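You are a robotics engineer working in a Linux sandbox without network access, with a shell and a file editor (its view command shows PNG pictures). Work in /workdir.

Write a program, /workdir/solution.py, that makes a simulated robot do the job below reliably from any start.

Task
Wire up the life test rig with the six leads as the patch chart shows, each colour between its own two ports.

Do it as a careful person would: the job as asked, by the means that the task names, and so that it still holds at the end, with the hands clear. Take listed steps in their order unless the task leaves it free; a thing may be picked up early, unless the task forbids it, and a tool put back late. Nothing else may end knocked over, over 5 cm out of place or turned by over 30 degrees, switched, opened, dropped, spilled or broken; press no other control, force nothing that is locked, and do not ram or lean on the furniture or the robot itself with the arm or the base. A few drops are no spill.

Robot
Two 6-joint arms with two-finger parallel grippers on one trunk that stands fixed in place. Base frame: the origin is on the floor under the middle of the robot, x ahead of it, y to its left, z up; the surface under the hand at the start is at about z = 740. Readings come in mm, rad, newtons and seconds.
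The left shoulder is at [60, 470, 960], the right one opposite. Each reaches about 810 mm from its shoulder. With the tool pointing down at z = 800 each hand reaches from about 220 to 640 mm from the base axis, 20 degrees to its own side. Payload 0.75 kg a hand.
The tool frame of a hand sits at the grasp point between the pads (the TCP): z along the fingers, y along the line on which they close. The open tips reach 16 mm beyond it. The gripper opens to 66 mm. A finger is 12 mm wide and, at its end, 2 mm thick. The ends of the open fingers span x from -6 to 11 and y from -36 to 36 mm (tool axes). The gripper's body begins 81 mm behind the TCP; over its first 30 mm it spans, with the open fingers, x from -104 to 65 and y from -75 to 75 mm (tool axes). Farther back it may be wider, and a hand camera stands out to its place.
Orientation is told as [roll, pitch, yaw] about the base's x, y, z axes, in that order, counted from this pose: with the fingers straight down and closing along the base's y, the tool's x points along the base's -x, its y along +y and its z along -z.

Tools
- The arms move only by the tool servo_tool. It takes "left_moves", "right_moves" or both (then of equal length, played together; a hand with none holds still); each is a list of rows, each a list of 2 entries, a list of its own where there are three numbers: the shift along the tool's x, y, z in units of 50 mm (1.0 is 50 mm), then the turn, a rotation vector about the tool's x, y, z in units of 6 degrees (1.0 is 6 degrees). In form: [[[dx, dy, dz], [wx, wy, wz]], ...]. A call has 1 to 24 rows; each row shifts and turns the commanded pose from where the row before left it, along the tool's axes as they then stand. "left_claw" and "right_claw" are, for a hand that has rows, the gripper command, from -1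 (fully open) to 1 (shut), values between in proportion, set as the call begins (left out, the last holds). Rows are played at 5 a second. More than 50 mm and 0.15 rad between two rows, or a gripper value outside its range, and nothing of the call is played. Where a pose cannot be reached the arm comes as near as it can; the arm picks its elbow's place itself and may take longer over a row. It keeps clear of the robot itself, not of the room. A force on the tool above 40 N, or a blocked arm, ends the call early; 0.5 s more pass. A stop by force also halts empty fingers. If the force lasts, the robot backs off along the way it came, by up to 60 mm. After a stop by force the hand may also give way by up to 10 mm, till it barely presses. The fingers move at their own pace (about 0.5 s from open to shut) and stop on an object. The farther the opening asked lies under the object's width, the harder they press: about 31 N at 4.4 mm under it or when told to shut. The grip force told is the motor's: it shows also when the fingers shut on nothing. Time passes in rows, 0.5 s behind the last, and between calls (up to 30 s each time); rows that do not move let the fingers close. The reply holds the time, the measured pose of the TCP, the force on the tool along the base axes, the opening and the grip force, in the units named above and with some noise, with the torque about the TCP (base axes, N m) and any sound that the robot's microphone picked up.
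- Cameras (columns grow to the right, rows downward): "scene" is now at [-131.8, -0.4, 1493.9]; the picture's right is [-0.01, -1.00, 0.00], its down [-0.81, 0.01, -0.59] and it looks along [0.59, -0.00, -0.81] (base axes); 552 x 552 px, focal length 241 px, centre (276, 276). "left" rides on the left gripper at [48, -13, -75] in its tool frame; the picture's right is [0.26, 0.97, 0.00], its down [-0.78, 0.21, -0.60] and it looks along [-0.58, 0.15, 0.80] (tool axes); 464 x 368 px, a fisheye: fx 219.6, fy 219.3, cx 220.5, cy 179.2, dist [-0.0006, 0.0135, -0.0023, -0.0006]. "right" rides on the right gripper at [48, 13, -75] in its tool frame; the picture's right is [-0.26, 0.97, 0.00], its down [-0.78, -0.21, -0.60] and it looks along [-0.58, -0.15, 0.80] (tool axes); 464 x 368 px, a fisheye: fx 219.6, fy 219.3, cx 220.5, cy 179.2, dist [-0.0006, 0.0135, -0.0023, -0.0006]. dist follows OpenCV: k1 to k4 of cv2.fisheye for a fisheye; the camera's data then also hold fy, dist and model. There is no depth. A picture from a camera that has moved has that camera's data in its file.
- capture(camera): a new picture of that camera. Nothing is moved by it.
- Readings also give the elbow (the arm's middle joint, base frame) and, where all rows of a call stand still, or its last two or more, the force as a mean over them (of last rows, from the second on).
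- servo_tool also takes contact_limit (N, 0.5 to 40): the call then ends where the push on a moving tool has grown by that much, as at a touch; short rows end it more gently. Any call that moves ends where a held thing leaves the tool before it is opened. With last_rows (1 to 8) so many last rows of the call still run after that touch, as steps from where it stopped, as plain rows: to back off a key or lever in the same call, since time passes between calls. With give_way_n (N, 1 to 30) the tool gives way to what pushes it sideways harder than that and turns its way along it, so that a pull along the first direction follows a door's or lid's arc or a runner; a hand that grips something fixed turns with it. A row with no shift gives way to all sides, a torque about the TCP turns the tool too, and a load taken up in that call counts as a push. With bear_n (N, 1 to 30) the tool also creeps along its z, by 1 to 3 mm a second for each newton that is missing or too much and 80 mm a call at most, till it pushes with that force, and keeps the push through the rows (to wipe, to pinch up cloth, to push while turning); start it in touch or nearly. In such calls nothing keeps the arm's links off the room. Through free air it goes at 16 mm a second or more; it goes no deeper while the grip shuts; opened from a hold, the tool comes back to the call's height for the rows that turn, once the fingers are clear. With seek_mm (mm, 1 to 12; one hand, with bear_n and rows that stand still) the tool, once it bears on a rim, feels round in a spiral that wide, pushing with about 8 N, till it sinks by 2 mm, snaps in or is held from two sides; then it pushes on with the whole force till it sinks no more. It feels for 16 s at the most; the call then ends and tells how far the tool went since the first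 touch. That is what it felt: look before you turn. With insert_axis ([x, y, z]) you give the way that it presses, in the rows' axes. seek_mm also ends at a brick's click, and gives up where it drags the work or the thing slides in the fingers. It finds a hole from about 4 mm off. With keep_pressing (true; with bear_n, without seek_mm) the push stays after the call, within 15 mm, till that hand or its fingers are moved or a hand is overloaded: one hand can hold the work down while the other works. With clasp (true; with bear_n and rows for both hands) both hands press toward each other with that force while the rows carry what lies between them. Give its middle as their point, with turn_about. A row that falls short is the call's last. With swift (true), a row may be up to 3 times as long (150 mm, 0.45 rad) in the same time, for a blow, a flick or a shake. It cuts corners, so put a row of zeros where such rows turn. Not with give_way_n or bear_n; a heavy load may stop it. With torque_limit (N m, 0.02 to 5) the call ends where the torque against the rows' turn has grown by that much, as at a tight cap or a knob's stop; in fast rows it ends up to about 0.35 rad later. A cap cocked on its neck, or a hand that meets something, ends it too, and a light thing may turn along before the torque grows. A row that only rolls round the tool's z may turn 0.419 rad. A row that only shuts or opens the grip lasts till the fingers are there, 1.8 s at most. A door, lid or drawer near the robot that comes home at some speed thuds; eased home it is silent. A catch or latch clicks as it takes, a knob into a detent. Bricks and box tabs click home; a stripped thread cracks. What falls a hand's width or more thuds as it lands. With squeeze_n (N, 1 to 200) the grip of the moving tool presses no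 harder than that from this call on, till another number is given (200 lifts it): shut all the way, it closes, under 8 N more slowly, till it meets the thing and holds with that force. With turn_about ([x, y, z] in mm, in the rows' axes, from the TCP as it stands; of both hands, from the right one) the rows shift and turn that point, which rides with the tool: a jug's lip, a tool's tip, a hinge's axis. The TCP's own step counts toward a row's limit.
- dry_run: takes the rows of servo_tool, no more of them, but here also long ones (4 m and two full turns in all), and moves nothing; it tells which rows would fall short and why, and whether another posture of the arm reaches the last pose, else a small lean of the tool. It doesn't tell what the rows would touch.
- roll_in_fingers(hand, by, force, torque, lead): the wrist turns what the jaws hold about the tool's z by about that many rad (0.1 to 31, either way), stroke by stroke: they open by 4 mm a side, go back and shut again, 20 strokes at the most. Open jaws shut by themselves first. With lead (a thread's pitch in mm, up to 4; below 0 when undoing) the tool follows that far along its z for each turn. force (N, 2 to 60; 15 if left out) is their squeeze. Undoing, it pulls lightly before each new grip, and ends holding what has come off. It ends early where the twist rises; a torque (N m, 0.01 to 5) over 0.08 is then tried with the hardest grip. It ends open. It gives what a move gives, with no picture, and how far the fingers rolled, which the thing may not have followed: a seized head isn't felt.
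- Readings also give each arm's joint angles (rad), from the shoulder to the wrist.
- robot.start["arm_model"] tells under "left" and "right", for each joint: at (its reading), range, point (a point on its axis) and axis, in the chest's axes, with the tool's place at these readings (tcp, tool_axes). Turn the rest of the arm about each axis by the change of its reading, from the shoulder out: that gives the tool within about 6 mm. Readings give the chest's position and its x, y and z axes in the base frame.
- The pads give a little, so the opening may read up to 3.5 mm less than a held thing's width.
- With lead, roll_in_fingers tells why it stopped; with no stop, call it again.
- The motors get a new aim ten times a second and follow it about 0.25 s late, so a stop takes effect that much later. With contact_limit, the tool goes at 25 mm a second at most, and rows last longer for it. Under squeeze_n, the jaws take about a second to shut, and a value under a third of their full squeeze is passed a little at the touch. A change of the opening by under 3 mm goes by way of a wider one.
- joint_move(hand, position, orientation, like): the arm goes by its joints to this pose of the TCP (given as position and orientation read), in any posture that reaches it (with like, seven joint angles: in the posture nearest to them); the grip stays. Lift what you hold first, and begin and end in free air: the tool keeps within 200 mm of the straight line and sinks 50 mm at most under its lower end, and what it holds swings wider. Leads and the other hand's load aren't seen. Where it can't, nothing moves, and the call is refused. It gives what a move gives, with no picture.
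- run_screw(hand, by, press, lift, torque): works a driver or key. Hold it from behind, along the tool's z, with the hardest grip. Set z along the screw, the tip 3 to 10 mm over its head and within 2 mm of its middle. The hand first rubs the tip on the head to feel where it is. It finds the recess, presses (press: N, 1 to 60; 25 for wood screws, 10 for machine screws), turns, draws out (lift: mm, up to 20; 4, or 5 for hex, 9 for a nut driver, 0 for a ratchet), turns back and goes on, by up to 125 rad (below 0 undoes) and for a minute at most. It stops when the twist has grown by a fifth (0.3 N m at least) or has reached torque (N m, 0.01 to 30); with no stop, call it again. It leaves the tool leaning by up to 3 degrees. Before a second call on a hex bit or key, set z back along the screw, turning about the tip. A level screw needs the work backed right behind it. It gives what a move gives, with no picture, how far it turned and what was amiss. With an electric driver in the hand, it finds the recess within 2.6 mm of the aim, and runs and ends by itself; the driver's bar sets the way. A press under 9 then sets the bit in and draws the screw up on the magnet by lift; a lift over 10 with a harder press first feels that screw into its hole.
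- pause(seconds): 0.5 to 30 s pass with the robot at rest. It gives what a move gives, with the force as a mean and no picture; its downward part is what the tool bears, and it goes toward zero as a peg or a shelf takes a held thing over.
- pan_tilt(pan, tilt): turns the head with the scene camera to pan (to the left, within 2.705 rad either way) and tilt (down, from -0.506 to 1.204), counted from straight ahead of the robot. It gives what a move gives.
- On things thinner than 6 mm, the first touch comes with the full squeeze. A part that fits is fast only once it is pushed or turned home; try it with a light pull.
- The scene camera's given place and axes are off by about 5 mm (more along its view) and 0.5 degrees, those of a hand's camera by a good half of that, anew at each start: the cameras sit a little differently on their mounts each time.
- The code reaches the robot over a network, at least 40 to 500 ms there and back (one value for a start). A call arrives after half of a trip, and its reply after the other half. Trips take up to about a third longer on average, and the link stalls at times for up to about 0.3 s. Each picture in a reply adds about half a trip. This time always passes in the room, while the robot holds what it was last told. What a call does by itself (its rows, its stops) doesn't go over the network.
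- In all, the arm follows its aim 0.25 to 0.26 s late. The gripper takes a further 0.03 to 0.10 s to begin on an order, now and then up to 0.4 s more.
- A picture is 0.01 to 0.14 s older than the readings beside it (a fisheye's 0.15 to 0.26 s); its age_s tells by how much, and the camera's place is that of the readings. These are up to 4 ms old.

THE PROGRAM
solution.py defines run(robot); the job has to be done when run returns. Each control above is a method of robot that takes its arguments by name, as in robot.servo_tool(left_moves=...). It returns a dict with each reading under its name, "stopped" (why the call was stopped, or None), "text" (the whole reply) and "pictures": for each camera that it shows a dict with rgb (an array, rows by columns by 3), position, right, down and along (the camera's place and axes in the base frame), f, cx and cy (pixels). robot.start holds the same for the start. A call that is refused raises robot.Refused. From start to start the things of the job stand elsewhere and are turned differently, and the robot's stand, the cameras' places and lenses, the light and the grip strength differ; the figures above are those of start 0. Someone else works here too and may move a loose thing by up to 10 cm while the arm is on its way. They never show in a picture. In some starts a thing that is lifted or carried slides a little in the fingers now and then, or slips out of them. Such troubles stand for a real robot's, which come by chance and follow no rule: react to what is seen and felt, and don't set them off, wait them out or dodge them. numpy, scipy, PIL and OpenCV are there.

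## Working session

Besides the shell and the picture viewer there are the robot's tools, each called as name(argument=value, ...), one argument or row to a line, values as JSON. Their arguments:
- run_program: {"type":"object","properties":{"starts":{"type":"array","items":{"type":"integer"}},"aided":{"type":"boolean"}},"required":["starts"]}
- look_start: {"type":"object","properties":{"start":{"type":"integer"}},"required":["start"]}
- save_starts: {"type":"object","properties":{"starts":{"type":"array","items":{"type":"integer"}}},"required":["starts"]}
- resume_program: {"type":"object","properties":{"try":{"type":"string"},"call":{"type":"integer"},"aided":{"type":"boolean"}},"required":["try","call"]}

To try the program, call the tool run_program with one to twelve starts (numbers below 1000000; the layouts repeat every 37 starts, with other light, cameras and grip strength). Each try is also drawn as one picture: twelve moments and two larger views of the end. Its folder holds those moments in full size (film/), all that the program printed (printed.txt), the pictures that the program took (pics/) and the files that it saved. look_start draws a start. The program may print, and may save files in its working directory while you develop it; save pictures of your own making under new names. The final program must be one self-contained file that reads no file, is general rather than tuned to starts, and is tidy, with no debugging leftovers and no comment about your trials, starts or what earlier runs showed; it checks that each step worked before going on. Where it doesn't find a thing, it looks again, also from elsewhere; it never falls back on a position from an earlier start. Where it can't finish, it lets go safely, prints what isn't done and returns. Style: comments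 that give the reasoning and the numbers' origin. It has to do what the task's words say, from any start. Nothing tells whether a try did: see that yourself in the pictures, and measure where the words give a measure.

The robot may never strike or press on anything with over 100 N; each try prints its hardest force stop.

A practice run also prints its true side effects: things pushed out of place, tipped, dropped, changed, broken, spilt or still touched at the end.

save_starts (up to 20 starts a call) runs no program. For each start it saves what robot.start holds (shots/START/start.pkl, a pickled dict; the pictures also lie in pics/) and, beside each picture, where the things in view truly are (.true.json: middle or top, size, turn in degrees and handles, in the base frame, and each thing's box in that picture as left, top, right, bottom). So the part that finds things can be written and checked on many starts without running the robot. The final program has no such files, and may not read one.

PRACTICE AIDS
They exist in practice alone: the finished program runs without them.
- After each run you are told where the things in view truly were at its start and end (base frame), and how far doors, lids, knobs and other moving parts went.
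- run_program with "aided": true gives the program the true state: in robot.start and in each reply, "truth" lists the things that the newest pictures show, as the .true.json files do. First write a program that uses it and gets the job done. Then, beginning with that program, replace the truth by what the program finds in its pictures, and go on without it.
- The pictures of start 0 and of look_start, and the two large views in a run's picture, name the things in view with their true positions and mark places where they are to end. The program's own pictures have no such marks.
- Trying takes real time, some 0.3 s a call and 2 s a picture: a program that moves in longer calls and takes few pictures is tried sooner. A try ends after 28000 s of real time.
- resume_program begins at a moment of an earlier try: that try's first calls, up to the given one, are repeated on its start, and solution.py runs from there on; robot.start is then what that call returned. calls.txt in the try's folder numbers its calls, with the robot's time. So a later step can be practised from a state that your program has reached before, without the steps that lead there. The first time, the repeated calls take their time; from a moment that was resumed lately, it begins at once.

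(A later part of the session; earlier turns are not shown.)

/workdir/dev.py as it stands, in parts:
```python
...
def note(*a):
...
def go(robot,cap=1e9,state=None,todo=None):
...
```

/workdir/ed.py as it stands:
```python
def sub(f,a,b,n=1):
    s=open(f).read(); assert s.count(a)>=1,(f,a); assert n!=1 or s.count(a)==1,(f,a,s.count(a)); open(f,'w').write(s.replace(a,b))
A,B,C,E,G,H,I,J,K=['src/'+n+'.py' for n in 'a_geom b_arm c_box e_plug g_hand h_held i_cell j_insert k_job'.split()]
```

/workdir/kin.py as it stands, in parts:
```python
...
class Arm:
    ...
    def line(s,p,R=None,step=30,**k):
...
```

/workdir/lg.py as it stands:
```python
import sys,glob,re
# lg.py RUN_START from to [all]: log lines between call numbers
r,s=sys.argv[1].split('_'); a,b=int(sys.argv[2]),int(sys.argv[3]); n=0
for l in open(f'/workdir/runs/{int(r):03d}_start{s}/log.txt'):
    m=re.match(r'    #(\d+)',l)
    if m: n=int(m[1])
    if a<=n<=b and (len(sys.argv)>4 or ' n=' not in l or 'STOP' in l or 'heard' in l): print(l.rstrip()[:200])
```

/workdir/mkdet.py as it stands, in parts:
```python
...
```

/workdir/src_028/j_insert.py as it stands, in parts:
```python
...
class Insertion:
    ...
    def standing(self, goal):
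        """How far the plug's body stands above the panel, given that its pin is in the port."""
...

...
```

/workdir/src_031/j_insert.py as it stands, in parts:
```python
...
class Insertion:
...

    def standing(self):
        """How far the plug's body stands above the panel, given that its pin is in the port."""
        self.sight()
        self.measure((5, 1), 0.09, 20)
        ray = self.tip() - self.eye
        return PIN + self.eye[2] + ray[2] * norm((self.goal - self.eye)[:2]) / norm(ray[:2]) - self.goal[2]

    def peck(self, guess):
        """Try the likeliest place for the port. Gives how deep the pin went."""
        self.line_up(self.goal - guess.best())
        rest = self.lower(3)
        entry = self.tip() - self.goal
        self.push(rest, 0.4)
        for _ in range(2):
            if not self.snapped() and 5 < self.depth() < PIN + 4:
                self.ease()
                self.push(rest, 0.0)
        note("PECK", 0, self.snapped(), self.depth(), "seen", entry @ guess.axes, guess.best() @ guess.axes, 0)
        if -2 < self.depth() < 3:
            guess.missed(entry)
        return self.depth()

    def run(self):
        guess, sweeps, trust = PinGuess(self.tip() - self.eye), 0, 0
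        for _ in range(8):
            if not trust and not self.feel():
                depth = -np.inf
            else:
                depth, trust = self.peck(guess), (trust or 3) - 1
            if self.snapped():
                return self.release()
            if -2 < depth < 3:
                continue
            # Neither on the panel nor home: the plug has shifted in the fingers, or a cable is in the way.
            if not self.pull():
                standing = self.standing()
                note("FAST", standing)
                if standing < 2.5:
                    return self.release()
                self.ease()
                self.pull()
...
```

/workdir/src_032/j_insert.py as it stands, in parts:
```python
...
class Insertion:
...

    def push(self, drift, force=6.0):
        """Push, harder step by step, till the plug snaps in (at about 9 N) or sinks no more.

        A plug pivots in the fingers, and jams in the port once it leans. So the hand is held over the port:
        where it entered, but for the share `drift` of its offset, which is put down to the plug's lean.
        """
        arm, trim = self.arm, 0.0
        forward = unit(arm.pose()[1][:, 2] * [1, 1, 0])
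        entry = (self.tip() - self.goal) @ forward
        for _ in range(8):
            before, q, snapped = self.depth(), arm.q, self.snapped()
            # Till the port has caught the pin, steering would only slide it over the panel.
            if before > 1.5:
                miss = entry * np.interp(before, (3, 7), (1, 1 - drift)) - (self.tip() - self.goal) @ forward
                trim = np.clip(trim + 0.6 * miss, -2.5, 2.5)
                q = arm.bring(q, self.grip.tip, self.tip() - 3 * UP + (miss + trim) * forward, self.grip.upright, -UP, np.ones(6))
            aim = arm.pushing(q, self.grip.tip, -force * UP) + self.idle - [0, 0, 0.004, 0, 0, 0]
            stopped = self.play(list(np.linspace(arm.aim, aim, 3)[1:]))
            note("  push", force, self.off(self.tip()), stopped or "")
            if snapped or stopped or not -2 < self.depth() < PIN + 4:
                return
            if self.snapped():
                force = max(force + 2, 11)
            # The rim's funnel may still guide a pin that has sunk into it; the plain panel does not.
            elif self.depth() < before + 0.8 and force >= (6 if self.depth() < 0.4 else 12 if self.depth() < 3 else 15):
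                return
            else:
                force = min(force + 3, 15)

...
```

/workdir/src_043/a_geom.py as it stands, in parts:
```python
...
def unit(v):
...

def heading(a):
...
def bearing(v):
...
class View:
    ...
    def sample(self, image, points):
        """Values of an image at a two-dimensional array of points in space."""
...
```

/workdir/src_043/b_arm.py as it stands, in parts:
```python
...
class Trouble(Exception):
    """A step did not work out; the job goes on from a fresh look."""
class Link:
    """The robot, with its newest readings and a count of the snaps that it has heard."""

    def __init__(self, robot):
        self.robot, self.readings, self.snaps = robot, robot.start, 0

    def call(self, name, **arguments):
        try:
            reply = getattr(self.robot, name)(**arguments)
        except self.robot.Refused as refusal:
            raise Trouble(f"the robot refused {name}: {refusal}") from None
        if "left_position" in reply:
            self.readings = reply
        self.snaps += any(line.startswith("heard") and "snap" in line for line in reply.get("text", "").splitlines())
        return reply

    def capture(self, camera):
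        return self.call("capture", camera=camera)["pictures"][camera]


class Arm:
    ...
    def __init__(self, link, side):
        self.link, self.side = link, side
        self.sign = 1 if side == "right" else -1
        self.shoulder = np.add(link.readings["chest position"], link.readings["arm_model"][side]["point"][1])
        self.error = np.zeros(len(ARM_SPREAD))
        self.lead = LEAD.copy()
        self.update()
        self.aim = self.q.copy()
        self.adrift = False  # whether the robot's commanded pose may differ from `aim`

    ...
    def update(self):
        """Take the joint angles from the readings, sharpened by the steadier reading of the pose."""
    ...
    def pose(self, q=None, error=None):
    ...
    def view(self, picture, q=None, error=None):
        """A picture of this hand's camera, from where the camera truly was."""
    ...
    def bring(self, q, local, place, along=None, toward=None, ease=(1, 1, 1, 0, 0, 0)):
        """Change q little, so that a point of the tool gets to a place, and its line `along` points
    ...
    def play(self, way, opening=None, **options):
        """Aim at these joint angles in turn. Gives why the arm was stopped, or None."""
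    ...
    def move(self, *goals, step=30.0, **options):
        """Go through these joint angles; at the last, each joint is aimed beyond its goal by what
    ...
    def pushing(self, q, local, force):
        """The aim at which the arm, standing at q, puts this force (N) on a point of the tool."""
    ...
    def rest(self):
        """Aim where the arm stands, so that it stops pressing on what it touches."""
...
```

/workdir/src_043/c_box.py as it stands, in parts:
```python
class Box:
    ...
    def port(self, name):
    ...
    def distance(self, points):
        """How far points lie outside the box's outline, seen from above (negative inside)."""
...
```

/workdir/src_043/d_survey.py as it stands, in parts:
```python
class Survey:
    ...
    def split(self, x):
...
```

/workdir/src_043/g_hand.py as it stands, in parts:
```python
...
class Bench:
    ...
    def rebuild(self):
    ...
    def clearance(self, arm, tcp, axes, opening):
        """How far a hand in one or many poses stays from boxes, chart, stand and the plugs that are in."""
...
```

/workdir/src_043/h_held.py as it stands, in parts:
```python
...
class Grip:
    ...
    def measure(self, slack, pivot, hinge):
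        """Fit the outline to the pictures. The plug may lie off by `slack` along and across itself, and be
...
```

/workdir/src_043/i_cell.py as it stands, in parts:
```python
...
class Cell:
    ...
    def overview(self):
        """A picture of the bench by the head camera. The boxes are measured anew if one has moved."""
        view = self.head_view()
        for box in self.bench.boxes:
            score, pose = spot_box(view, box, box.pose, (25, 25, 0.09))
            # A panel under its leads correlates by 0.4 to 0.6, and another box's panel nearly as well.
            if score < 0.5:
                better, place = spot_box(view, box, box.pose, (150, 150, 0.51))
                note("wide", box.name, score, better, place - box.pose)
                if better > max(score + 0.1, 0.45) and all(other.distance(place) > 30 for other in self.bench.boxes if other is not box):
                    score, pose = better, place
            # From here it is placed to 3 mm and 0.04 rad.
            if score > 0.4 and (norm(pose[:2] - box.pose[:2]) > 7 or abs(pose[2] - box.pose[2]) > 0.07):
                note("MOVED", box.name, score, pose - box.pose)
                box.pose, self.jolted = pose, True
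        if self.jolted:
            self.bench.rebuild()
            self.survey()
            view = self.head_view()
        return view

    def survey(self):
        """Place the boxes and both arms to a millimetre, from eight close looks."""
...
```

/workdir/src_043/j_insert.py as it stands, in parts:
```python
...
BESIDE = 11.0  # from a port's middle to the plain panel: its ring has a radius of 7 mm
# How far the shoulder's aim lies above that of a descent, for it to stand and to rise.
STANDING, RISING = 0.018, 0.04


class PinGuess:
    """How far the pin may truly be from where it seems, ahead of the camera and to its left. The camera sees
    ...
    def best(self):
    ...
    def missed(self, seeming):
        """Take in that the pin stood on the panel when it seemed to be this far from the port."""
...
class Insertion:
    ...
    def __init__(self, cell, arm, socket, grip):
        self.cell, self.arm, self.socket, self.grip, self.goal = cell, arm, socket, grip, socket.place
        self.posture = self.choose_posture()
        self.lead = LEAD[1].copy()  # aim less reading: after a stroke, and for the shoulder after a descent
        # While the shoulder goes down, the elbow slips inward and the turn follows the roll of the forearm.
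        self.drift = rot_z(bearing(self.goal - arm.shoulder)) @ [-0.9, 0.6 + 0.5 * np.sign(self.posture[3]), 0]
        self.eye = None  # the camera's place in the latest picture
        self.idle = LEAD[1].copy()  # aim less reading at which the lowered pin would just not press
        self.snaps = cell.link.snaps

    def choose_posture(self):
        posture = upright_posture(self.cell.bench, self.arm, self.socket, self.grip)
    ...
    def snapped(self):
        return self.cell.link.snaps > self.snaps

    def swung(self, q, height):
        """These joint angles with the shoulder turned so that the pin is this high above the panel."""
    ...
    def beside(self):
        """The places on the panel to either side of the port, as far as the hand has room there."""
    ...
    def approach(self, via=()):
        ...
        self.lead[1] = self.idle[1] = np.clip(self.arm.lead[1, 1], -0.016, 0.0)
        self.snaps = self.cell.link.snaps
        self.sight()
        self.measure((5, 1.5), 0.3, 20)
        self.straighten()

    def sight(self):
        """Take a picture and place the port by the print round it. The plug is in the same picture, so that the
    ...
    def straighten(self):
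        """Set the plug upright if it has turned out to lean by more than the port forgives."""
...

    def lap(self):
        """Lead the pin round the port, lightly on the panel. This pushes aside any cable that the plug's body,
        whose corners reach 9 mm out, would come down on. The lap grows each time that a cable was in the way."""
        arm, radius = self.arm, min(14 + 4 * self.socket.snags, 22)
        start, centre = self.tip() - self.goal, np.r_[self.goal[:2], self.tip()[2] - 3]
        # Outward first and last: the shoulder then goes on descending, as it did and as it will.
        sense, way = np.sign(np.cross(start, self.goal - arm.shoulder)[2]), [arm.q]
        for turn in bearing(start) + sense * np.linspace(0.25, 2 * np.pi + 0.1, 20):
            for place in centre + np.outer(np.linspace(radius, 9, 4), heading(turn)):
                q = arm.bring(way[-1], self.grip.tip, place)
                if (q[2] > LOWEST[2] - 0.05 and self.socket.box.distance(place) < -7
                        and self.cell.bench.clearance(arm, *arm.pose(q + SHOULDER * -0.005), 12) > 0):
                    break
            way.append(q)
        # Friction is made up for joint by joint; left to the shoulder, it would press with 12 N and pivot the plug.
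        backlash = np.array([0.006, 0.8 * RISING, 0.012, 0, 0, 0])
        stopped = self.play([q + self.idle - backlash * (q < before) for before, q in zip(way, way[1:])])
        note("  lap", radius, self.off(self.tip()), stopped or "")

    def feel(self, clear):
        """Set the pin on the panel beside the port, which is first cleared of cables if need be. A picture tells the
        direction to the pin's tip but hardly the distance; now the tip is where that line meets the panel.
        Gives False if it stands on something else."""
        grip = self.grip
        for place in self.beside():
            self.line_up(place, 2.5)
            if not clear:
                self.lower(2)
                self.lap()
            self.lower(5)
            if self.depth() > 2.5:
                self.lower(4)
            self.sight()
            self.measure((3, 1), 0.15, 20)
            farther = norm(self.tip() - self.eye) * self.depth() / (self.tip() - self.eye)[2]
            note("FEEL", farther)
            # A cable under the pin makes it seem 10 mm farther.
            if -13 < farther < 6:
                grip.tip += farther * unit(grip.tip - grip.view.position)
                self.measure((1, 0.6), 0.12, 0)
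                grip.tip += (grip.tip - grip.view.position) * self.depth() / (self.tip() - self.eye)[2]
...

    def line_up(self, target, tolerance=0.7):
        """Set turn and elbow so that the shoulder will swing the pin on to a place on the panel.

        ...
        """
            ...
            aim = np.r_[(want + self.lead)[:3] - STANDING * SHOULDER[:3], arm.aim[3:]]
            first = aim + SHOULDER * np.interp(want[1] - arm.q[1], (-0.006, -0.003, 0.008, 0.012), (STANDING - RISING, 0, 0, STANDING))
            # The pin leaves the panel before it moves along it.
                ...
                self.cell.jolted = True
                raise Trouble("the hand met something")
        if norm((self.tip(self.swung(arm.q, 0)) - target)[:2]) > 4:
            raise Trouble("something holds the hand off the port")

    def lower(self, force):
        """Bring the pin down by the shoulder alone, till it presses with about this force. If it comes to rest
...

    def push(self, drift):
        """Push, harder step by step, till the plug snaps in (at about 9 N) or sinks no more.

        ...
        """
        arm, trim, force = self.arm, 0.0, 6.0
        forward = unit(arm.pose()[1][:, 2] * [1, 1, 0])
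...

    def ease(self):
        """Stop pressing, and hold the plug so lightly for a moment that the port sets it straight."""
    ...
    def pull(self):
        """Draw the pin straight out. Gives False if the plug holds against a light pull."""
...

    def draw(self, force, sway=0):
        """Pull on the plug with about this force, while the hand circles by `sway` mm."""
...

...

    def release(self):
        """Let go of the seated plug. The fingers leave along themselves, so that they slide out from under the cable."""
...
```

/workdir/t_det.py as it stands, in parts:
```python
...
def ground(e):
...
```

```bash
cd /workdir && cat > e1.py <<'EOF'
from ed import *
sub(B,'''    """The robot, with its newest readings and a count of the snaps that it has heard."""

    def __init__(self, robot):
        self.robot, self.readings, self.snaps = robot, robot.start, 0
''','''    """The robot, with its newest readings. Plugs snap as they go in and pop as they come out; `seated` counts them by ear."""

    def __init__(self, robot):
        self.robot, self.readings, self.seated = robot, robot.start, 0
''')
sub(B,'''        self.snaps += any(line.startswith("heard") and "snap" in line for line in reply.get("text", "").splitlines())
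''','''        self.seated += sum(line.count("snap") - line.count("pop") for line in reply.get("text", "").splitlines() if line.startswith("heard"))
''')
sub(I,'''        if self.jolted:
            self.bench.rebuild()
            self.survey()
''','''        if self.jolted or self.link.seated < sum(socket.filled for socket in self.bench.sockets):
            self.bench.rebuild()
            self.survey()
''')
sub(J,'''        self.snaps = cell.link.snaps

''','''        self.seated = cell.link.seated
        self.leeway = 3.0  # by how much the pin's distance from the camera may be misjudged

''')
sub(J,"return self.cell.link.snaps > self.snaps","return self.cell.link.seated > self.seated")
sub(J,'''        self.snaps = self.cell.link.snaps
        self.sight()
        self.measure((5, 1.5), 0.3, 20)''','''        self.seated = self.cell.link.seated
        self.sight()
        self.measure((5, 1.5), 0.3, 20)''')
s=open(J).read()
a=s.index('    def lap(self):'); b=s.index('    def line_up(')
s=s[:a]+'''    def lap(self):
        """Lead the pin round the port, lightly on the panel. This pushes aside any cable that the plug's body,
        whose corners reach 9 mm out, would come down on. The lap grows each time that a cable was in the way."""
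        arm, radius = self.arm, min(16 + 3 * self.socket.snags, 22)
        self.socket.snags += 1
        self.line_up(self.beside()[0], 2.5)
        self.lower(1)
        start, centre = self.tip() - self.goal, np.r_[self.goal[:2], min(self.tip()[2] - 0.5, self.goal[2])]
        # Outward first: the shoulder then goes on descending, as it did.
        sense, way = np.sign(np.cross(start, self.goal - arm.shoulder)[2]), [arm.q]
        for turn in bearing(start) + sense * np.linspace(0.25, 2 * np.pi + 0.1, 20):
            for place in centre + np.outer(np.linspace(radius, 9, 4), heading(turn)):
                q = arm.bring(way[-1], self.grip.tip, place)
                if (q[2] > LOWEST[2] - 0.05 and self.socket.box.distance(place) < -7
                        and self.cell.bench.clearance(arm, *arm.pose(q + SHOULDER * -0.005), 12) > 0):
                    break
            way.append(q)
        # Friction is made up for joint by joint; left to the shoulder, it would press with 12 N and pivot the plug.
        backlash = np.array([0.006, 0.8 * RISING, 0.012, 0, 0, 0])
        stopped = self.play([q + self.idle - backlash * (q < before) for before, q in zip(way, way[1:])])
        note("  lap", radius, self.off(self.tip()), stopped or "")

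    def feel(self):
        """Set the pin on the panel beside the port. A picture tells the direction to its tip but hardly the
        distance; now the tip is where that line meets the panel. Gives False if it stands on something else."""
        grip = self.grip
        for place in self.beside():
            self.line_up(place, 2.5)
            self.lower(5)
            if self.depth() > 2.5:
                self.lower(4)
            self.sight()
            self.measure((3, 1), 0.15, 20)
            farther = norm(self.tip() - self.eye) * self.depth() / (self.tip() - self.eye)[2]
            note("FEEL", farther)
            # A cable under the pin makes it seem 10 mm farther.
            if farther < 6:
                # If it is nearer than a misjudgement explains, the plug has pivoted in the pads, 29 mm behind its tip.
                grip.lean -= min(farther + self.leeway, 0) / 29
                if grip.lean > LEAN + 0.25:
                    raise Trouble("the plug has pivoted in the fingers")
                grip.tip += farther * unit(grip.tip - grip.view.position)
                self.measure((1, 0.6), 0.12, 0)
                grip.tip += (grip.tip - grip.view.position) * self.depth() / (self.tip() - self.eye)[2]
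                self.leeway = 1.0
                self.straighten()
                return True
        return False

'''+s[b:]
a=s.index('    def draw(self'); b=s.index('    def release(')
s=s[:a]+'''    def standing(self):
        """How high the plug's body stands above the panel; a picture tells that to 0.6 mm."""
        self.play([self.arm.rest()] * 2)
        try:
            self.sight()
        except Trouble:
            return 0.0 if self.snapped() else PIN - self.depth()
        self.measure((5, 1), 0.09, 20)
        ray = self.tip() - self.eye
        note("standing", PIN + self.eye[2] + ray[2] * norm((self.goal - self.eye)[:2]) / norm(ray[:2]) - self.goal[2])
        return PIN + self.eye[2] + ray[2] * norm((self.goal - self.eye)[:2]) / norm(ray[:2]) - self.goal[2]

    def home(self):
        """Whether the plug's body sits on the panel, if need be after one more push. The snap comes
        2 mm short of that, so it is heard with a cable under the body, too."""
        if self.standing() < 1.2:
            return True
        self.ease()
        self.push(0.0, 14)
        return self.standing() < 1.4

    def loosen(self):
        """Work the plug out with a circling hand; pulled straight, it would wedge and lift its box. If it holds,
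        or has come to sit on a cable four times over, push it in as far as it goes and give False."""
        arm, upright = self.arm, self.grip.upright
        for force, sway in ((9, 5), (12, 5), (15, 7), (18, 7)):
            if self.depth() > 3 and self.socket.snags < 4:
                way = [arm.bring(arm.q, self.grip.tip, self.tip() + sway * heading(turn), upright, arm.pose()[1] @ upright, np.ones(6))
                       for turn in np.arange(1, 16) * np.pi / 4]
                lead = arm.rest() - arm.q - STANDING * SHOULDER
                self.play([arm.pushing(q, self.grip.tip, force * UP) + lead for q in way + [arm.q] * 2])
                note("  draw", force, self.off(self.tip()))
        if self.depth() < 3:
            arm.move(self.swung(arm.q, ABOVE))
            return True
        self.ease()
        self.push(0.0, 14)
        print(f"the {self.socket} does not go quite home")
        return False

    def peck(self, guess):
        """Try the likeliest place for the port, and ease the plug on if it jams. Gives how deep the pin went at first."""
        self.line_up(self.goal - guess.best())
        self.lower(3)
        entry = self.tip() - self.goal
        self.push(0.4)
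        depth = self.depth()
        for _ in range(2):
            if not self.snapped() and 5 < self.depth() < PIN + 4:
                self.ease()
                self.push(0.0)
        note("PECK", depth, self.snapped(), self.depth(), "seen", entry @ guess.axes, guess.best() @ guess.axes, 0)
        if -2 < depth < 3:
            guess.missed(entry)
        return depth

    def run(self):
        """Plug in and let go. What a touch on the panel has told of the pin is trusted for three tries."""
        guess, trust = PinGuess(self.tip() - self.eye), 0
        for _ in range(9):
            depth = -np.inf
            if trust or self.feel():
                depth, trust = self.peck(guess), (trust or 3) - 1
            # A plug that leans jams within 8.5 mm; a cable stops it above the panel or deeper.
            snagged = self.snapped() or not -2 < depth < 8.5
            if not snagged and depth < 3:
                continue
            if (self.snapped() or not self.pull()) and (self.home() or not self.loosen()):
                return self.release()
            if depth > PIN + 4:
                break
            if self.arm.adrift:
                self.approach()
            trust, self.seated = 0, self.cell.link.seated
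            self.sight()
            self.measure((5, 1), 0.3, 29)
            if snagged:
                self.lap()
            self.straighten()
        self.arm.move(self.swung(self.arm.q, ABOVE))
        raise Trouble("the plug does not go in")

'''+s[b:]
open(J,'w').write(s)
sub(J,'''    def push(self, drift):
        """Push, harder step by step,''','''    def push(self, drift, force=6.0):
        """Push, harder step by step,''')
sub(J,"arm, trim, force = self.arm, 0.0, 6.0","arm, trim = self.arm, 0.0")
EOF
python e1.py && grep -n "snaps" src/*.py dev.py fake.py t_smoke*.py x_res.py; python lg.py 43_154 426 575 | head -150
```

```text
src/j_insert.py:219:        """Push, harder step by step, till the plug snaps in (at about 9 N) or sinks no more.
x_res.py:25:        ins.snaps=link.snaps
x_res.py:35:    ins.snaps=link.snaps; ins.push(0.0); truth('pushed')
x_res.py:42:        ins.snaps=link.snaps
x_res.py:54:    ins.snaps=ins.cell.link.snaps; ins.push(0.0); note('AGAIN snapped',ins.snapped(),ins.depth())
x_res.py:96:    ins.measure((5,1),0.3,29); ins.straighten(); ins.feel(); ins.snaps=link.snaps
x_res.py:104:    ins.snaps=-1; first=[1]; peck=ins.peck; feel=ins.feel
    #426 pic 82 right inspect
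inspect right (411 -258 746) [[(432 -238) -2.40 0.96] [(478 -191) 0.87 0.32]]
plan yellow lead in sample A right (432 -238) -2.40 0.65 0.00 None
    #429 pic 83 right hover
hover [[(0.71 1.01) -0.00 0.94]]
gaps (inf inf) (inf inf) False
touch (-0.57 0.62 -0.83)
    #437 pic 84 right grip
grip (27.0 0.00 29.1) (26.6 -1.01 29.3) -0.03 5.60 12.20
insert (1.18 1.08 0.84 -0.87 0.63 1.23)
    #441 pic 85 right yellow
sight goal (0.85 -0.32 0.16) tip (26.9 -0.30 28.8) 0.00 5.58 off (1.97 16.1 17.2)
  miss (-2.57 2.60) 17.18
  miss (-1.00 1.44) 10.42
  entry (0.46 13.8 0.18) -0.22
  lap 14 (4.6 13.0 0.22)
  entry (5.5 13.4 0.02) -0.22
    #447 pic 86 right yellow
sight goal (1.08 -0.27 0.03) tip (27.0 -0.33 28.8) 0.00 5.87 off (5.3 13.5 0.11)
FEEL 0.26
sight goal (1.08 -0.27 0.03) tip (26.9 -0.37 29.0) 0.00 5.89 off (5.6 13.4 0.03)
  miss (4.8 13.1) -0.00
  miss (1.29 -1.12) 0.33
  miss (-2.20 1.05) -0.65
  miss (-1.36 0.76) 3.51
  miss (0.43 0.42) 5.45
  entry (1.19 0.90 -1.11) -0.22
  push 6.00 (1.32 0.91 -1.18)
  push 9.00 (1.34 0.76 -1.26)
  push 12.00 (1.23 0.83 -1.43)
PECK 0 False 1.43 seen (1.07 1.04 -1.11) (0.00 0.00 0.00) 0
  miss (0.95 0.92) -1.43
  miss (0.12 0.58) -2.87
  miss (0.77 2.00) 0.05
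  miss (1.28 -0.70) 1.13
  miss (1.64 -2.53) 0.33
  miss (-1.74 -1.90) -0.11
  miss (-2.49 0.81) 3.57
  entry (0.35 0.22 -4.5) -0.22
    #464 [690.6] r n=2 (408 144 808) F (4.0 10.0 9.0) op 12.20  [heard: snap]
  push 6.00 (0.10 0.19 -13.2)
  push 11 (1.22 0.21 -13.8)
PECK 0 True 13.78 seen (0.32 0.26 -4.5) (0.25 0.25 0.00) 0
  draw 7 (0.49 0.47 -12.0)
    #469 pic 87 right yellow
sight goal (0.82 -0.47 0.44) tip (26.9 -0.83 29.1) 0.00 4.88 off (0.92 0.05 -12.2)
standing 2.21
    #470 [696.6] r n=17 (408 143 810) F (-2.00 -11.0 -0.00) op 12.20 STOP stopped in row 6 (right hand): the force on the tool passed its limit at 40 N (the readings are from after the
  draw 9 (0.04 -0.72 -11.5)
    #471 [698.7] r n=18 (408 143 813) F (-2.00 -6.0 -0.00) op 12.10 STOP stopped in row 8 (right hand): the force on the tool passed its limit at 40 N (the readings are from after the
  draw 12 (0.53 -0.34 -8.3)
    #472 [703.2] r n=19 (414 154 876) F (-1.00 -2.00 -3.0) op 12.20  [heard: pop]
  draw 15 (14.2 7.1 55)
    #475 pic 88 right yellow
sight goal (0.94 -0.12 0.11) tip (26.6 -0.23 28.9) 0.00 4.35 off (11.3 6.7 27.4)
  miss (5.4 -8.2) 27.45
  miss (3.9 0.34) 31.60
  miss (1.82 -0.21) 24.37
  entry (2.23 11.5 5.1) -0.22
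  entry (1.04 10.8 0.53) 11.78
  lap 18 (2.20 18.9 0.64)
  entry (4.6 19.0 0.33) 11.78
    #483 pic 89 right yellow
sight goal (1.01 -0.23 0.26) tip (28.9 -0.53 26.9) 0.15 4.99 off (1.88 18.9 -0.65)
FEEL -1.62
sight goal (1.01 -0.23 0.26) tip (29.4 -0.27 25.4) 0.15 5.14 off (0.40 19.2 -0.23)
  miss (-0.67 19.2) -0.00
  miss (-1.43 1.04) 17.86
  miss (-1.10 -1.24) 18.43
  miss (2.26 -1.56) 24.82
  miss (-0.28 2.13) 22.48
  miss (-0.41 -1.53) 18.42
  miss (3.1 0.25) 28.16
  entry (-0.46 0.15 -1.55) 11.78
  push 6.00 (-0.75 0.03 -6.4)
  push 9.00 (-0.46 0.10 -6.8)
  push 12.00 (-0.43 0.09 -7.8)
  push 15.00 (-0.72 0.09 -9.0)
  push 15 (-0.65 0.18 -9.1)
  eased (0.19 0.48 -6.5)
  push 6.00 (0.14 0.34 -7.8)
  push 9.00 (-0.12 0.33 -9.6)
    #502 [745.3] r n=2 (411 145 809) F (-1.00 -2.00 18.0) op 12.00  [heard: snap]
  push 12.00 (0.22 0.23 -11.6)
  push 14.00 (0.31 0.22 -11.7)
PECK 0 True 11.72 seen (-0.47 0.10 -1.55) (0.25 0.25 0.00) 0
  draw 7 (-0.35 0.27 -11.2)
    #507 pic 90 right yellow
sight goal (0.79 -0.21 0.71) tip (29.5 -0.34 24.9) 0.15 3.89 off (-0.42 0.07 -11.5)
standing 2.34
    #508 [751.1] r n=17 (411 145 810) F (-2.00 -10.0 1.00) op 11.90 STOP stopped in row 6 (right hand): the force on the tool passed its limit at 40 N (the readings are from after the
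  draw 9 (-0.54 -0.21 -11.3)
    #509 [753.1] r n=18 (411 145 812) F (-2.00 -10.0 -0.00) op 12.00 STOP stopped in row 7 (right hand): the force on the tool passed its limit at 40 N (the readings are from after the
  draw 12 (-0.26 0.01 -9.5)
    #510 [755.1] r n=19 (412 146 813) F (-4.0 -9.0 3.0) op 11.90 STOP stopped in row 7 (right hand): the force on the tool passed its limit at 40 N (the readings are from after the
  draw 15 (1.50 0.64 -8.1)
    #511 [756.8] r n=19 (414 155 826) F (-4.0 -12.0 2.00) op 12.10 STOP stopped in row 6 (right hand): the force on the tool passed its limit at 40 N (the readings are from after the [heard: pop]
  draw 18 (9.2 7.6 4.3)
    #514 pic 91 right yellow
sight goal (1.50 1.24 0.19) tip (27.9 -0.48 29.9) -0.03 4.25 off (17.4 9.0 21.8)
  straighten
    #517 pic 92 right yellow
  miss (16.7 -3.2) 33.61
  miss (-0.42 -2.79) 18.84
  miss (2.85 -0.34) 26.67
  miss (0.26 1.32) 19.24
  entry (-0.09 12.5 -1.11) 11.78
  lap 22 (2.46 23.0 -0.64)
  entry (4.1 22.3 -1.10) 11.78
    #525 pic 93 right yellow
sight goal (1.55 0.86 0.25) tip (28.6 -1.15 29.0) 0.03 4.67 off (2.49 21.6 -1.12)
FEEL -2.28
sight goal (1.55 0.86 0.25) tip (29.3 -0.87 26.9) 0.03 4.47 off (0.50 21.9 -0.29)
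  miss (-0.56 21.9) -0.00
  miss (1.20 2.87) 11.76
  miss (0.29 0.85) 11.46
  entry (-0.87 0.39 -0.03) 11.78
  push 6.00 (-0.84 0.44 -0.11)
PECK 0 False 0.11 seen (-0.91 0.26 -0.03) (0.25 0.25 0.00) 0
  miss (-2.09 0.70) -0.11
  miss (-2.07 1.87) 10.65
  miss (1.39 -0.51) 15.47
  miss (0.50 0.24) 11.68
  entry (1.08 0.99 -0.14) 11.78
  push 6.00 (1.18 1.01 -0.24)
PECK 0 False 0.24 seen (0.93 1.14 -0.14) (-0.50 0.50 0.00) 0
  miss (0.24 1.51) -0.24
  miss (-1.72 -2.32) 4.93
  miss (-0.46 -1.31) 11.34
  miss (2.44 0.52) 22.56
  miss (0.93 0.90) 16.75
  entry (1.87 0.28 -0.03) 11.78
  push 6.00 (1.89 0.25 -0.19)
PECK 0 False 0.19 seen (1.82 0.55 -0.03) (-0.25 0.75 0.00) 0
  miss (0.83 -11.0) -0.19
  miss (0.47 2.95) 13.27
  miss (0.09 -0.83) 6.97
  entry (0.64 10.1 -0.22) 11.78
    #545 pic 94 right yellow
sight goal (1.55 1.08 0.12) tip (32.2 -0.92 26.1) 0.12 5.00 off (-1.42 9.8 -2.07)
FEEL -3.94
sight goal (1.55 1.08 0.12) tip (33.2 -0.29 22.5) 0.12 4.93 off (-4.8 10.4 -0.47)
  straighten
    #548 pic 95 right yellow
  miss (-4.2 11.3) 22.28
  miss (-0.33 -2.35) 15.07
  miss (0.98 -0.42) 21.98
  miss (0.21 0.71) 15.10
  entry (0.47 0.97 -0.16) 11.78
  push 6.00 (0.77 0.61 -0.65)
```

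```bash
cd /workdir && cat > st_rise.py <<'EOF'
import sys,glob,re,numpy as np
np.set_printoptions(precision=0,suppress=True,linewidth=200)
for d in sorted(sum([glob.glob(f'runs/{int(n):03d}_*') for n in sys.argv[1:]],[])):
    L=[l for l in open(d+'/log.txt').read().split('\n') if not l.startswith('    #')]; X={'left':[],'right':[]}
    for a,b in zip(L,L[1:]):
        if a.startswith('plan'): side=a.split()[6]
        if a.startswith('  miss') and b.startswith('  miss') and float(a.split()[-1])<3: X[side].append(float(b.split()[-1]))
    print(d[5:],*[f'{s[0]} n={len(x)} low={sum(np.array(x)<3)} {np.percentile(x,[10,50,90])}' for s,x in X.items() if x])
EOF
python st_rise.py 43 35
```

```text
035_start114 l n=27 low=0 [ 5.  7. 11.] r n=12 low=4 [1. 4. 7.]
035_start118 l n=8 low=2 [ 1.  5. 13.] r n=6 low=0 [10. 11. 14.]
035_start122 l n=14 low=0 [ 8. 22. 24.] r n=11 low=1 [ 4.  8. 20.]
035_start151 l n=6 low=0 [ 5.  8. 10.] r n=8 low=1 [ 6. 14. 17.]
035_start58 l n=7 low=1 [ 3. 10. 12.] r n=6 low=0 [7. 8. 9.]
035_start59 l n=11 low=4 [ 1.  6. 12.] r n=7 low=1 [ 4. 10. 17.]
035_start60 l n=23 low=0 [ 5.  8. 10.] r n=7 low=0 [11. 17. 19.]
035_start61 l n=10 low=3 [2. 6. 9.] r n=8 low=1 [ 6. 13. 18.]
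035_start74 l n=9 low=1 [ 3.  5. 11.] r n=10 low=1 [ 3.  6. 18.]
035_start87 l n=5 low=0 [ 6. 14. 16.] r n=8 low=0 [ 7.  8. 11.]
035_start89 l n=4 low=0 [ 4.  6. 10.] r n=13 low=6 [0. 3. 8.]
035_start92 l n=14 low=8 [-0.  2.  7.] r n=4 low=0 [ 7. 12. 19.]
043_start122 l n=17 low=6 [ 1.  7. 12.] r n=6 low=0 [ 4.  8. 12.]
043_start151 l n=6 low=1 [ 3.  7. 11.] r n=14 low=4 [1. 4. 7.]
043_start152 l n=6 low=0 [ 7.  8. 11.] r n=10 low=2 [3. 5. 9.]
043_start154 l n=10 low=0 [ 9. 12. 14.] r n=41 low=25 [-1.  1. 12.]
043_start157 l n=16 low=6 [ 2.  4. 12.] r n=10 low=2 [0. 6. 9.]
043_start164 l n=9 low=1 [4. 7. 9.] r n=17 low=9 [0. 3. 7.]
043_start168 l n=12 low=1 [ 8.  9. 12.] r n=7 low=1 [4. 7. 9.]
043_start58 l n=11 low=0 [ 4. 10. 12.] r n=28 low=0 [ 5.  9. 13.]
043_start61 l n=11 low=1 [ 3.  9. 13.] r n=7 low=0 [ 8.  9. 11.]
043_start87 l n=2 low=0 [6. 6. 6.] r n=36 low=0 [ 6.  9. 12.]
043_start89 l n=7 low=1 [3. 8. 9.] r n=10 low=2 [3. 5. 9.]
043_start92 l n=19 low=9 [0. 3. 7.] r n=7 low=1 [4. 6. 9.]
```

```bash
cd /workdir && cat > e1.py <<'EOF'
from ed import *
sub(J,'''# How far the shoulder's aim lies above that of a descent, for it to stand and to rise.
STANDING, RISING = 0.018, 0.04
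''','''STANDING = 0.018  # how far the shoulder's aim lies above that of a descent, for it to stand
''')
sub(J,"0.8 * RISING","0.8 * arm.rising")
sub(J,"(STANDING - RISING, 0, 0, STANDING)","(STANDING - arm.rising, 0, 0, STANDING)")
sub(J,'''                raise Trouble("the hand met something")
''','''                raise Trouble("the hand met something")
            if lift:
                arm.rising = np.clip(arm.rising + 0.5 * (arm.q - want)[1], 0.035, 0.058)
''')
sub(B,'''        self.lead = LEAD.copy()
        self.update()
''','''        self.lead = LEAD.copy()
        self.rising = 0.043  # how far the shoulder's aim lies above that of a descent, for it to rise
        self.update()
''')
EOF
python e1.py && grep -n RISING src/*.py; python mkdet.py 43 | head -1; python t_det.py white,red,black v; python lg.py 43_92 220 243; python lg.py 43_92 296 311; python lg.py 43_92 622 636;  python lg.py 43_61 294 339 | grep -v "miss\|touch"; python lg.py 43_168 66 82
```

```text
634
black inspect 73 score pct [0.73 0.85 0.92] low 1 rev 14 angle pct [1.03 3.32 4.78] false [(0.72, '043_89:12'), (0.71, '043_92:17'), (0.71, '043_164:18')]
     [('043_122:30', 0.92, 179), ('043_122:33', 0.95, 179), ('043_151:33', 0.93, -180), ('043_154:32', 0.95, -179), ('043_154:35', 0.85, 179), ('043_154:38', 0.94, 180), ('043_157:28', 0.91, -164), ('043_168:17', 0.54, -4), ('043_87:31', 0.91, 160), ('043_87:37', 0.93, 178), ('043_87:40', 0.93, -179), ('043_87:43', 0.95, -179), ('043_89:39', 0.85, -180), ('043_92:35', 0.93, 179), ('043_92:38', 0.85, -180)]
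black hover 66 score pct [0.83 0.86 0.91] low 0 rev 18 angle pct [1.57 3.07 8.83] false [(0, '043_92:39'), (0, '043_92:36'), (0, '043_92:23')]
     [('043_122:31', 0.91, 178), ('043_122:34', 0.97, 179), ('043_151:31', 0.87, 178), ('043_151:34', 0.95, -180), ('043_154:30', 0.94, -179), ('043_154:33', 0.85, -178), ('043_154:36', 0.87, 179), ('043_154:39', 0.93, 179), ('043_157:29', 0.91, -163), ('043_87:32', 0.89, 159), ('043_87:38', 0.94, 178), ('043_87:41', 0.94, -179), ('043_87:44', 0.93, -179), ('043_89:37', 0.95, -177), ('043_89:40', 0.88, -179), ('043_92:23', 0.68, -166), ('043_92:36', 0.84, 180), ('043_92:39', 0.86, 180)]
red inspect 39 score pct [0.53 0.89 0.95] low 1 rev 5 angle pct [ 1.07  3.96 17.27] false [(0.73, '043_151:138'), (0.6, '043_164:109'), (0.59, '043_122:123')]
     [('043_122:137', 0.97, 180), ('043_122:140', 0.96, 178), ('043_151:138', 0, 0), ('043_164:121', 0.93, 180), ('043_164:124', 0.95, 179), ('043_89:126', 0.95, 176)]
red hover 33 score pct [0.62 0.82 0.94] low 1 rev 9 angle pct [ 1.18  9.61 18.75] false [(0, '043_92:134'), (0, '043_92:126'), (0, '043_92:123')]
     [('043_122:130', 0.97, -150), ('043_122:138', 0.97, 180), ('043_122:141', 0.96, 178), ('043_151:147', 0.96, 156), ('043_152:120', 0.91, 174), ('043_164:119', 0.92, 180), ('043_164:122', 0.91, -180), ('043_164:125', 0.89, 180), ('043_89:127', 0.93, 176), ('043_92:123', 0.41, 6)]
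white inspect 3 score pct [0.92 0.92 0.93] low 0 rev 0 angle pct [ 1.36 13.82 16.32] false [(0.94, '043_152:39'), (0.92, '043_151:40'), (0, '043_92:65')]
     []
white hover 4 score pct [0.9  0.9  0.94] low 0 rev 0 angle pct [ 2.47 12.83 16.36] false [(0, '043_92:66'), (0, '043_92:63'), (0, '043_92:60')]
     []
    #221 pic 44 scene
scene white [[(422 -340) -2.97 0.91] [(431 -375) -2.82 0.90] [(622 -334) 0.32 0.69] [(322 537) -3.07 0.69] [(380 573) -2.97 0.60]]
    #224 pic 45 right inspect
inspect right (422 -340 746) [[(419 -338) -2.98 0.95] [(426 -374) -2.82 0.93]]
plan white lead in counter 1 right (419 -338) -2.98 0.65 0.00 None
    #227 pic 46 right hover
hover []
TROUBLE the plug is gone
== white
    #229 pic 47 scene
scene white [[(422 -340) -2.96 0.90] [(431 -375) -2.82 0.89] [(322 537) -3.08 0.71] [(622 -334) 0.33 0.70] [(380 573) -2.98 0.57]]
    #232 pic 48 right inspect
inspect right (431 -375 746) [[(420 -337) -2.99 0.93] [(425 -374) -2.83 0.92]]
plan white lead in counter 1 right (425 -374) -2.83 0.65 0.00 None
    #235 pic 49 right hover
hover []
TROUBLE the plug is gone
== white
    #237 pic 50 scene
scene white [[(422 -340) -2.96 0.90] [(431 -375) -2.83 0.89] [(622 -333) 0.33 0.69] [(322 537) -3.07 0.69] [(380 573) -2.97 0.58]]
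    #240 pic 51 right inspect
inspect right (422 -340 746) [[(420 -338) -2.98 0.95] [(425 -375) -2.82 0.93]]
plan white lead in counter 1 right (420 -338) -2.98 0.65 0.00 None
    #243 pic 52 right hover
hover []
gaps (inf inf) (inf inf) False
    #297 pic 61 scene laid
== white
    #300 pic 62 right inspect
inspect right (359 -330 746) [[(363 -328) -2.61 0.97] [(436 -282) -2.79 0.30]]
plan white lead in sample C right (363 -328) -2.61 0.65 0.00 None
    #303 pic 63 right hover
hover []
TROUBLE the plug is gone
== white
    #305 pic 64 scene
scene white [[(365 -331) -2.58 0.87] [(684 -184) -1.71 0.73] [(318 538) 1.11 0.62] [(380 573) -2.98 0.60] [(434 617) -3.12 0.52]]
    #308 pic 65 right inspect
inspect right (365 -331 746) [[(364 -328) -2.61 0.97]]
plan white lead in sample C right (364 -328) -2.61 0.65 0.00 None
    #311 pic 66 right hover
hover [[(4.9 1.63) -0.15 0.74]]
gaps (inf inf) (inf inf) False
    #624 pic 122 left inspect
inspect left (297 340 746) [[(288 309) 2.86 0.93] [(296 348) 3.02 0.93] [(382 289) -0.19 0.42] [(371 345) 2.97 0.35]]
plan red lead in battery POS left (296 348) 3.02 0.65 0.00 None
    #627 pic 123 left hover
hover []
TROUBLE the plug is gone
== red
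    #629 pic 124 scene
scene red [[(297 340) 3.12 0.88] [(289 303) 2.88 0.86] [(502 298) 1.06 0.64] [(366 283) 3.14 0.60] [(419 285) 0.18 0.55]]
    #632 pic 125 left inspect
inspect left (289 303 746) [[(289 310) 2.86 0.93] [(296 349) 3.02 0.90] [(373 344) 0.03 0.39] [(368 289) -3.14 0.32]]
plan red lead in battery POS left (289 310) 2.86 0.65 0.00 None
    #635 pic 126 left hover
hover [[(5.2 -1.32) 0.19 0.74]]
gaps (inf inf) (inf inf) False
    #294 pic 55 scene laid
== white
    #297 pic 56 right inspect
inspect right (333 -311 746) [[(340 -305) -2.42 0.94]]
plan white lead in sample C right (340 -305) -2.42 0.65 0.00 None
    #300 pic 57 right hover
hover []
TROUBLE the plug is gone
== white
    #302 pic 58 scene
scene white [[(343 -306) -2.32 0.91] [(590 -219) 0.20 0.75] [(442 627) -3.13 0.75] [(329 547) -3.13 0.73] [(384 582) -2.30 0.71]]
    #305 pic 59 right inspect
inspect right (343 -306 746) [[(340 -305) -2.42 0.94]]
plan white lead in sample C right (340 -305) -2.42 0.65 0.00 None
    #308 pic 60 right hover
hover [[(7.6 1.11) -0.17 0.70]]
gaps (inf inf) (inf inf) False
    #316 pic 61 right grip
grip (26.7 -0.00 29.0) (17.7 -1.34 29.8) -0.45 4.25 11.60
TROUBLE the plug sits askew in the fingers
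staging 163.37
lay (373 -351) -2.03
    #325 pic 62 scene laid
== white
    #328 pic 63 right inspect
inspect right (373 -351 746) [[(366 -338) -1.95 0.92]]
plan white lead in sample C right (366 -338) -1.95 0.65 0.00 None
    #331 pic 64 right hover
hover []
TROUBLE the plug is gone
== white
    #333 pic 65 scene
scene white [[(367 -337) -1.91 0.94] [(609 -224) 0.63 0.77] [(442 627) -3.14 0.74] [(329 547) -3.12 0.73] [(384 582) -2.29 0.70]]
    #336 pic 66 right inspect
inspect right (367 -337 746) [[(366 -338) -1.95 0.93]]
plan white lead in sample C right (366 -338) -1.95 0.65 0.00 None
    #339 pic 67 right hover
hover []
gaps (inf inf) (inf inf) False
    #66 pic 16 scene laid
== black
    #69 pic 17 right inspect
inspect right (292 -20.8 746) [[(221 23.6) 1.71 0.66] [(214 -32.1) 0.06 0.62] [(293 -19.4) 2.29 0.53]]
staging 458.59
plan black lead in battery NEG right (221 23.6) 1.71 -0.65 0.70 [(292 139) 1.57 left]
    #72 pic 18 right hover
hover []
TROUBLE the plug is gone
== black
    #75 pic 19 scene
scene black [[(287 -19.0) 2.43 0.87] [(510 192) 1.77 0.37]]
    #78 pic 20 right inspect
inspect right (287 -19.0 746) [[(293 -20.2) 2.28 0.67] [(216 33.8) -0.18 0.62] [(213 -29.4) 0.11 0.59] [(225 -48.9) -1.56 0.48]]
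staging 252.76
plan black lead in battery NEG left (293 -20.2) 2.28 0.17 0 [(432 419) 1.31 left]
    #82 pic 21 left hover
hover [[(1.46 -0.18) 0.07 0.84]]
gaps (inf inf) (inf inf) False
```

```bash
cd /workdir && python sh.py 1 3 43_92 46 49 63 123 43_61 57 64 43_168 17 18 20
```

```text
(no output)
```

View /workdir/v/a.png

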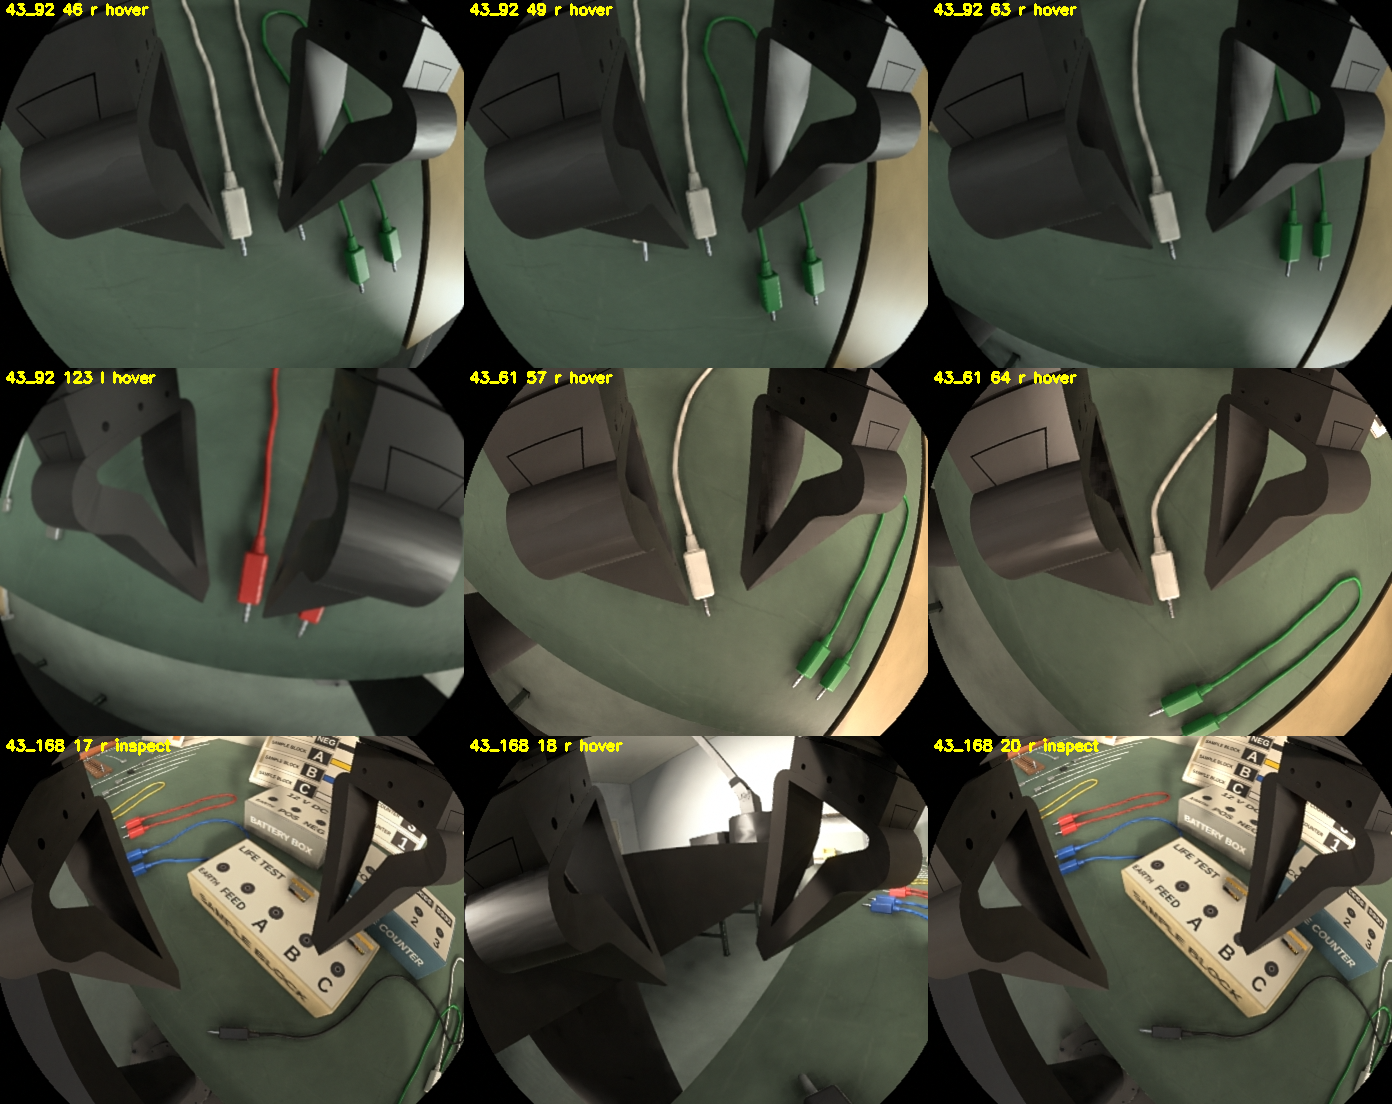

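```bash
cd /workdir && cat > t_x.py <<'EOF'
from t_det import *
rows=[]; X={}
for e in D:
    if e['kind']!='hover': continue
    tcp,ax=e['p']['pose']; y=((np.r_[e['centre'],746.5]-tcp)@ax)[1]
    X.setdefault((e['run'],e['p']['cam']),[]).append(y)
    if (e['run'],e['k']) in [('043_92',46),('043_92',123),('043_61',57),('043_92',60),('043_92',66),('043_61',60)]:
        G=ground(e); print(e['run'],e['k'],y,e['p']['state'][e['p']['cam']+'_opening'])
        im=G.view.sample(G.view.rgb,G.grid).copy(); im[~G.seen,2]=200
        rows.append(np.vstack([im,np.dstack([(G.evidence[e['colour']]*255).astype(np.uint8)]*3)]))
for k,v in X.items(): print(k,np.round(v).astype(int))
cv2.imwrite('v/a.png',cv2.resize(np.hstack(rows),None,fx=1.8,fy=1.8)[...,::-1])
EOF
python t_x.py
```

```text
043_61 57 2.1918527313672342 26.9
043_61 60 -0.1119482161871925 26.7
043_92 46 0.9688935109557087 27.1
043_92 60 1.713015985970361 26.7
043_92 66 -1.4849633214525295 26.6
043_92 123 -0.9880802964323915 26.5
('043_122', 'right') [ 2  4  2 -1  0  0  2 -2 -2 -1 -2  2  0  1  0]
('043_122', 'left') [ 0  0 -1  0 -1 -2  0  1  0  1 -1  3  1  0  1]
('043_151', 'right') [ 1 -3  0  1  1  5  0 -1  2  5  1 -2  0 -1  0]
('043_151', 'left') [ 0  0 -1 -1 -1  1 -1 -1 -3 -2 -1 -3]
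('043_152', 'right') [ 2  0 -1 -1  1  0 -1  3  1  2  0 -2]
('043_152', 'left') [ 0  1  0  0 -1  4  1  1 -2  0  0  0]
('043_154', 'right') [ 4 -1 -4 -1 -2  0 -2  0  0  1  4]
('043_154', 'left') [ 2  1 -2  1  1  0 -1 -1  1  5  1  3  1 -3 -1]
('043_157', 'left') [-3 -2  2 -1 -1 -1 -4 -2  2 -2  0  0]
('043_157', 'right') [ 0  1  0  6 -4  1  1 -1 -1]
('043_164', 'right') [ 6  6  0  2  1  2  2 -1 -1 -4]
('043_164', 'left') [ 5 -1  0  0  2 -1  2 -1 -3  2  0  1  1  1]
('043_168', 'right') [-2 -2 -2  0  1 -1  1  0  0  1  1]
('043_168', 'left') [ 0  2 -1 -4 -2  3  4  1  0  0  2 -2  0]
('043_58', 'right') [ 1  3  1 -3  9  2  2 -1  3  0  1  1 -2  2 -1  0]
('043_58', 'left') [ 1 -1  0  0 -1 -3  0  3 -2 -1 -1 -2]
('043_61', 'right') [-4 -1  3  0  2  0  0  0  3 -2  1  2  0 -3  0  0  1]
('043_61', 'left') [-1  2  0 -1 -2  0  0  0  2 -2 -2]
('043_87', 'right') [-1 -3  1  1  2  0  0 -2  0 -3  3 -1 -1  0  2  1  2  2 -4  0 -1  0 -2  0]
('043_87', 'left') [-2  0  3  2  1]
('043_89', 'right') [ 1 -2 -3  0  3  1  6 -2  1  2]
('043_89', 'left') [ 3  0 -1  1 -1  0  3  0  0  1  5  0  2 -1]
('043_92', 'right') [-1  1  0 -1  2  2 -1  0 -1 -3  3  2 -4  2]
('043_92', 'left') [ 2 -2  2  1  0  0 -1 -1  1 -1  0  1  3]
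```

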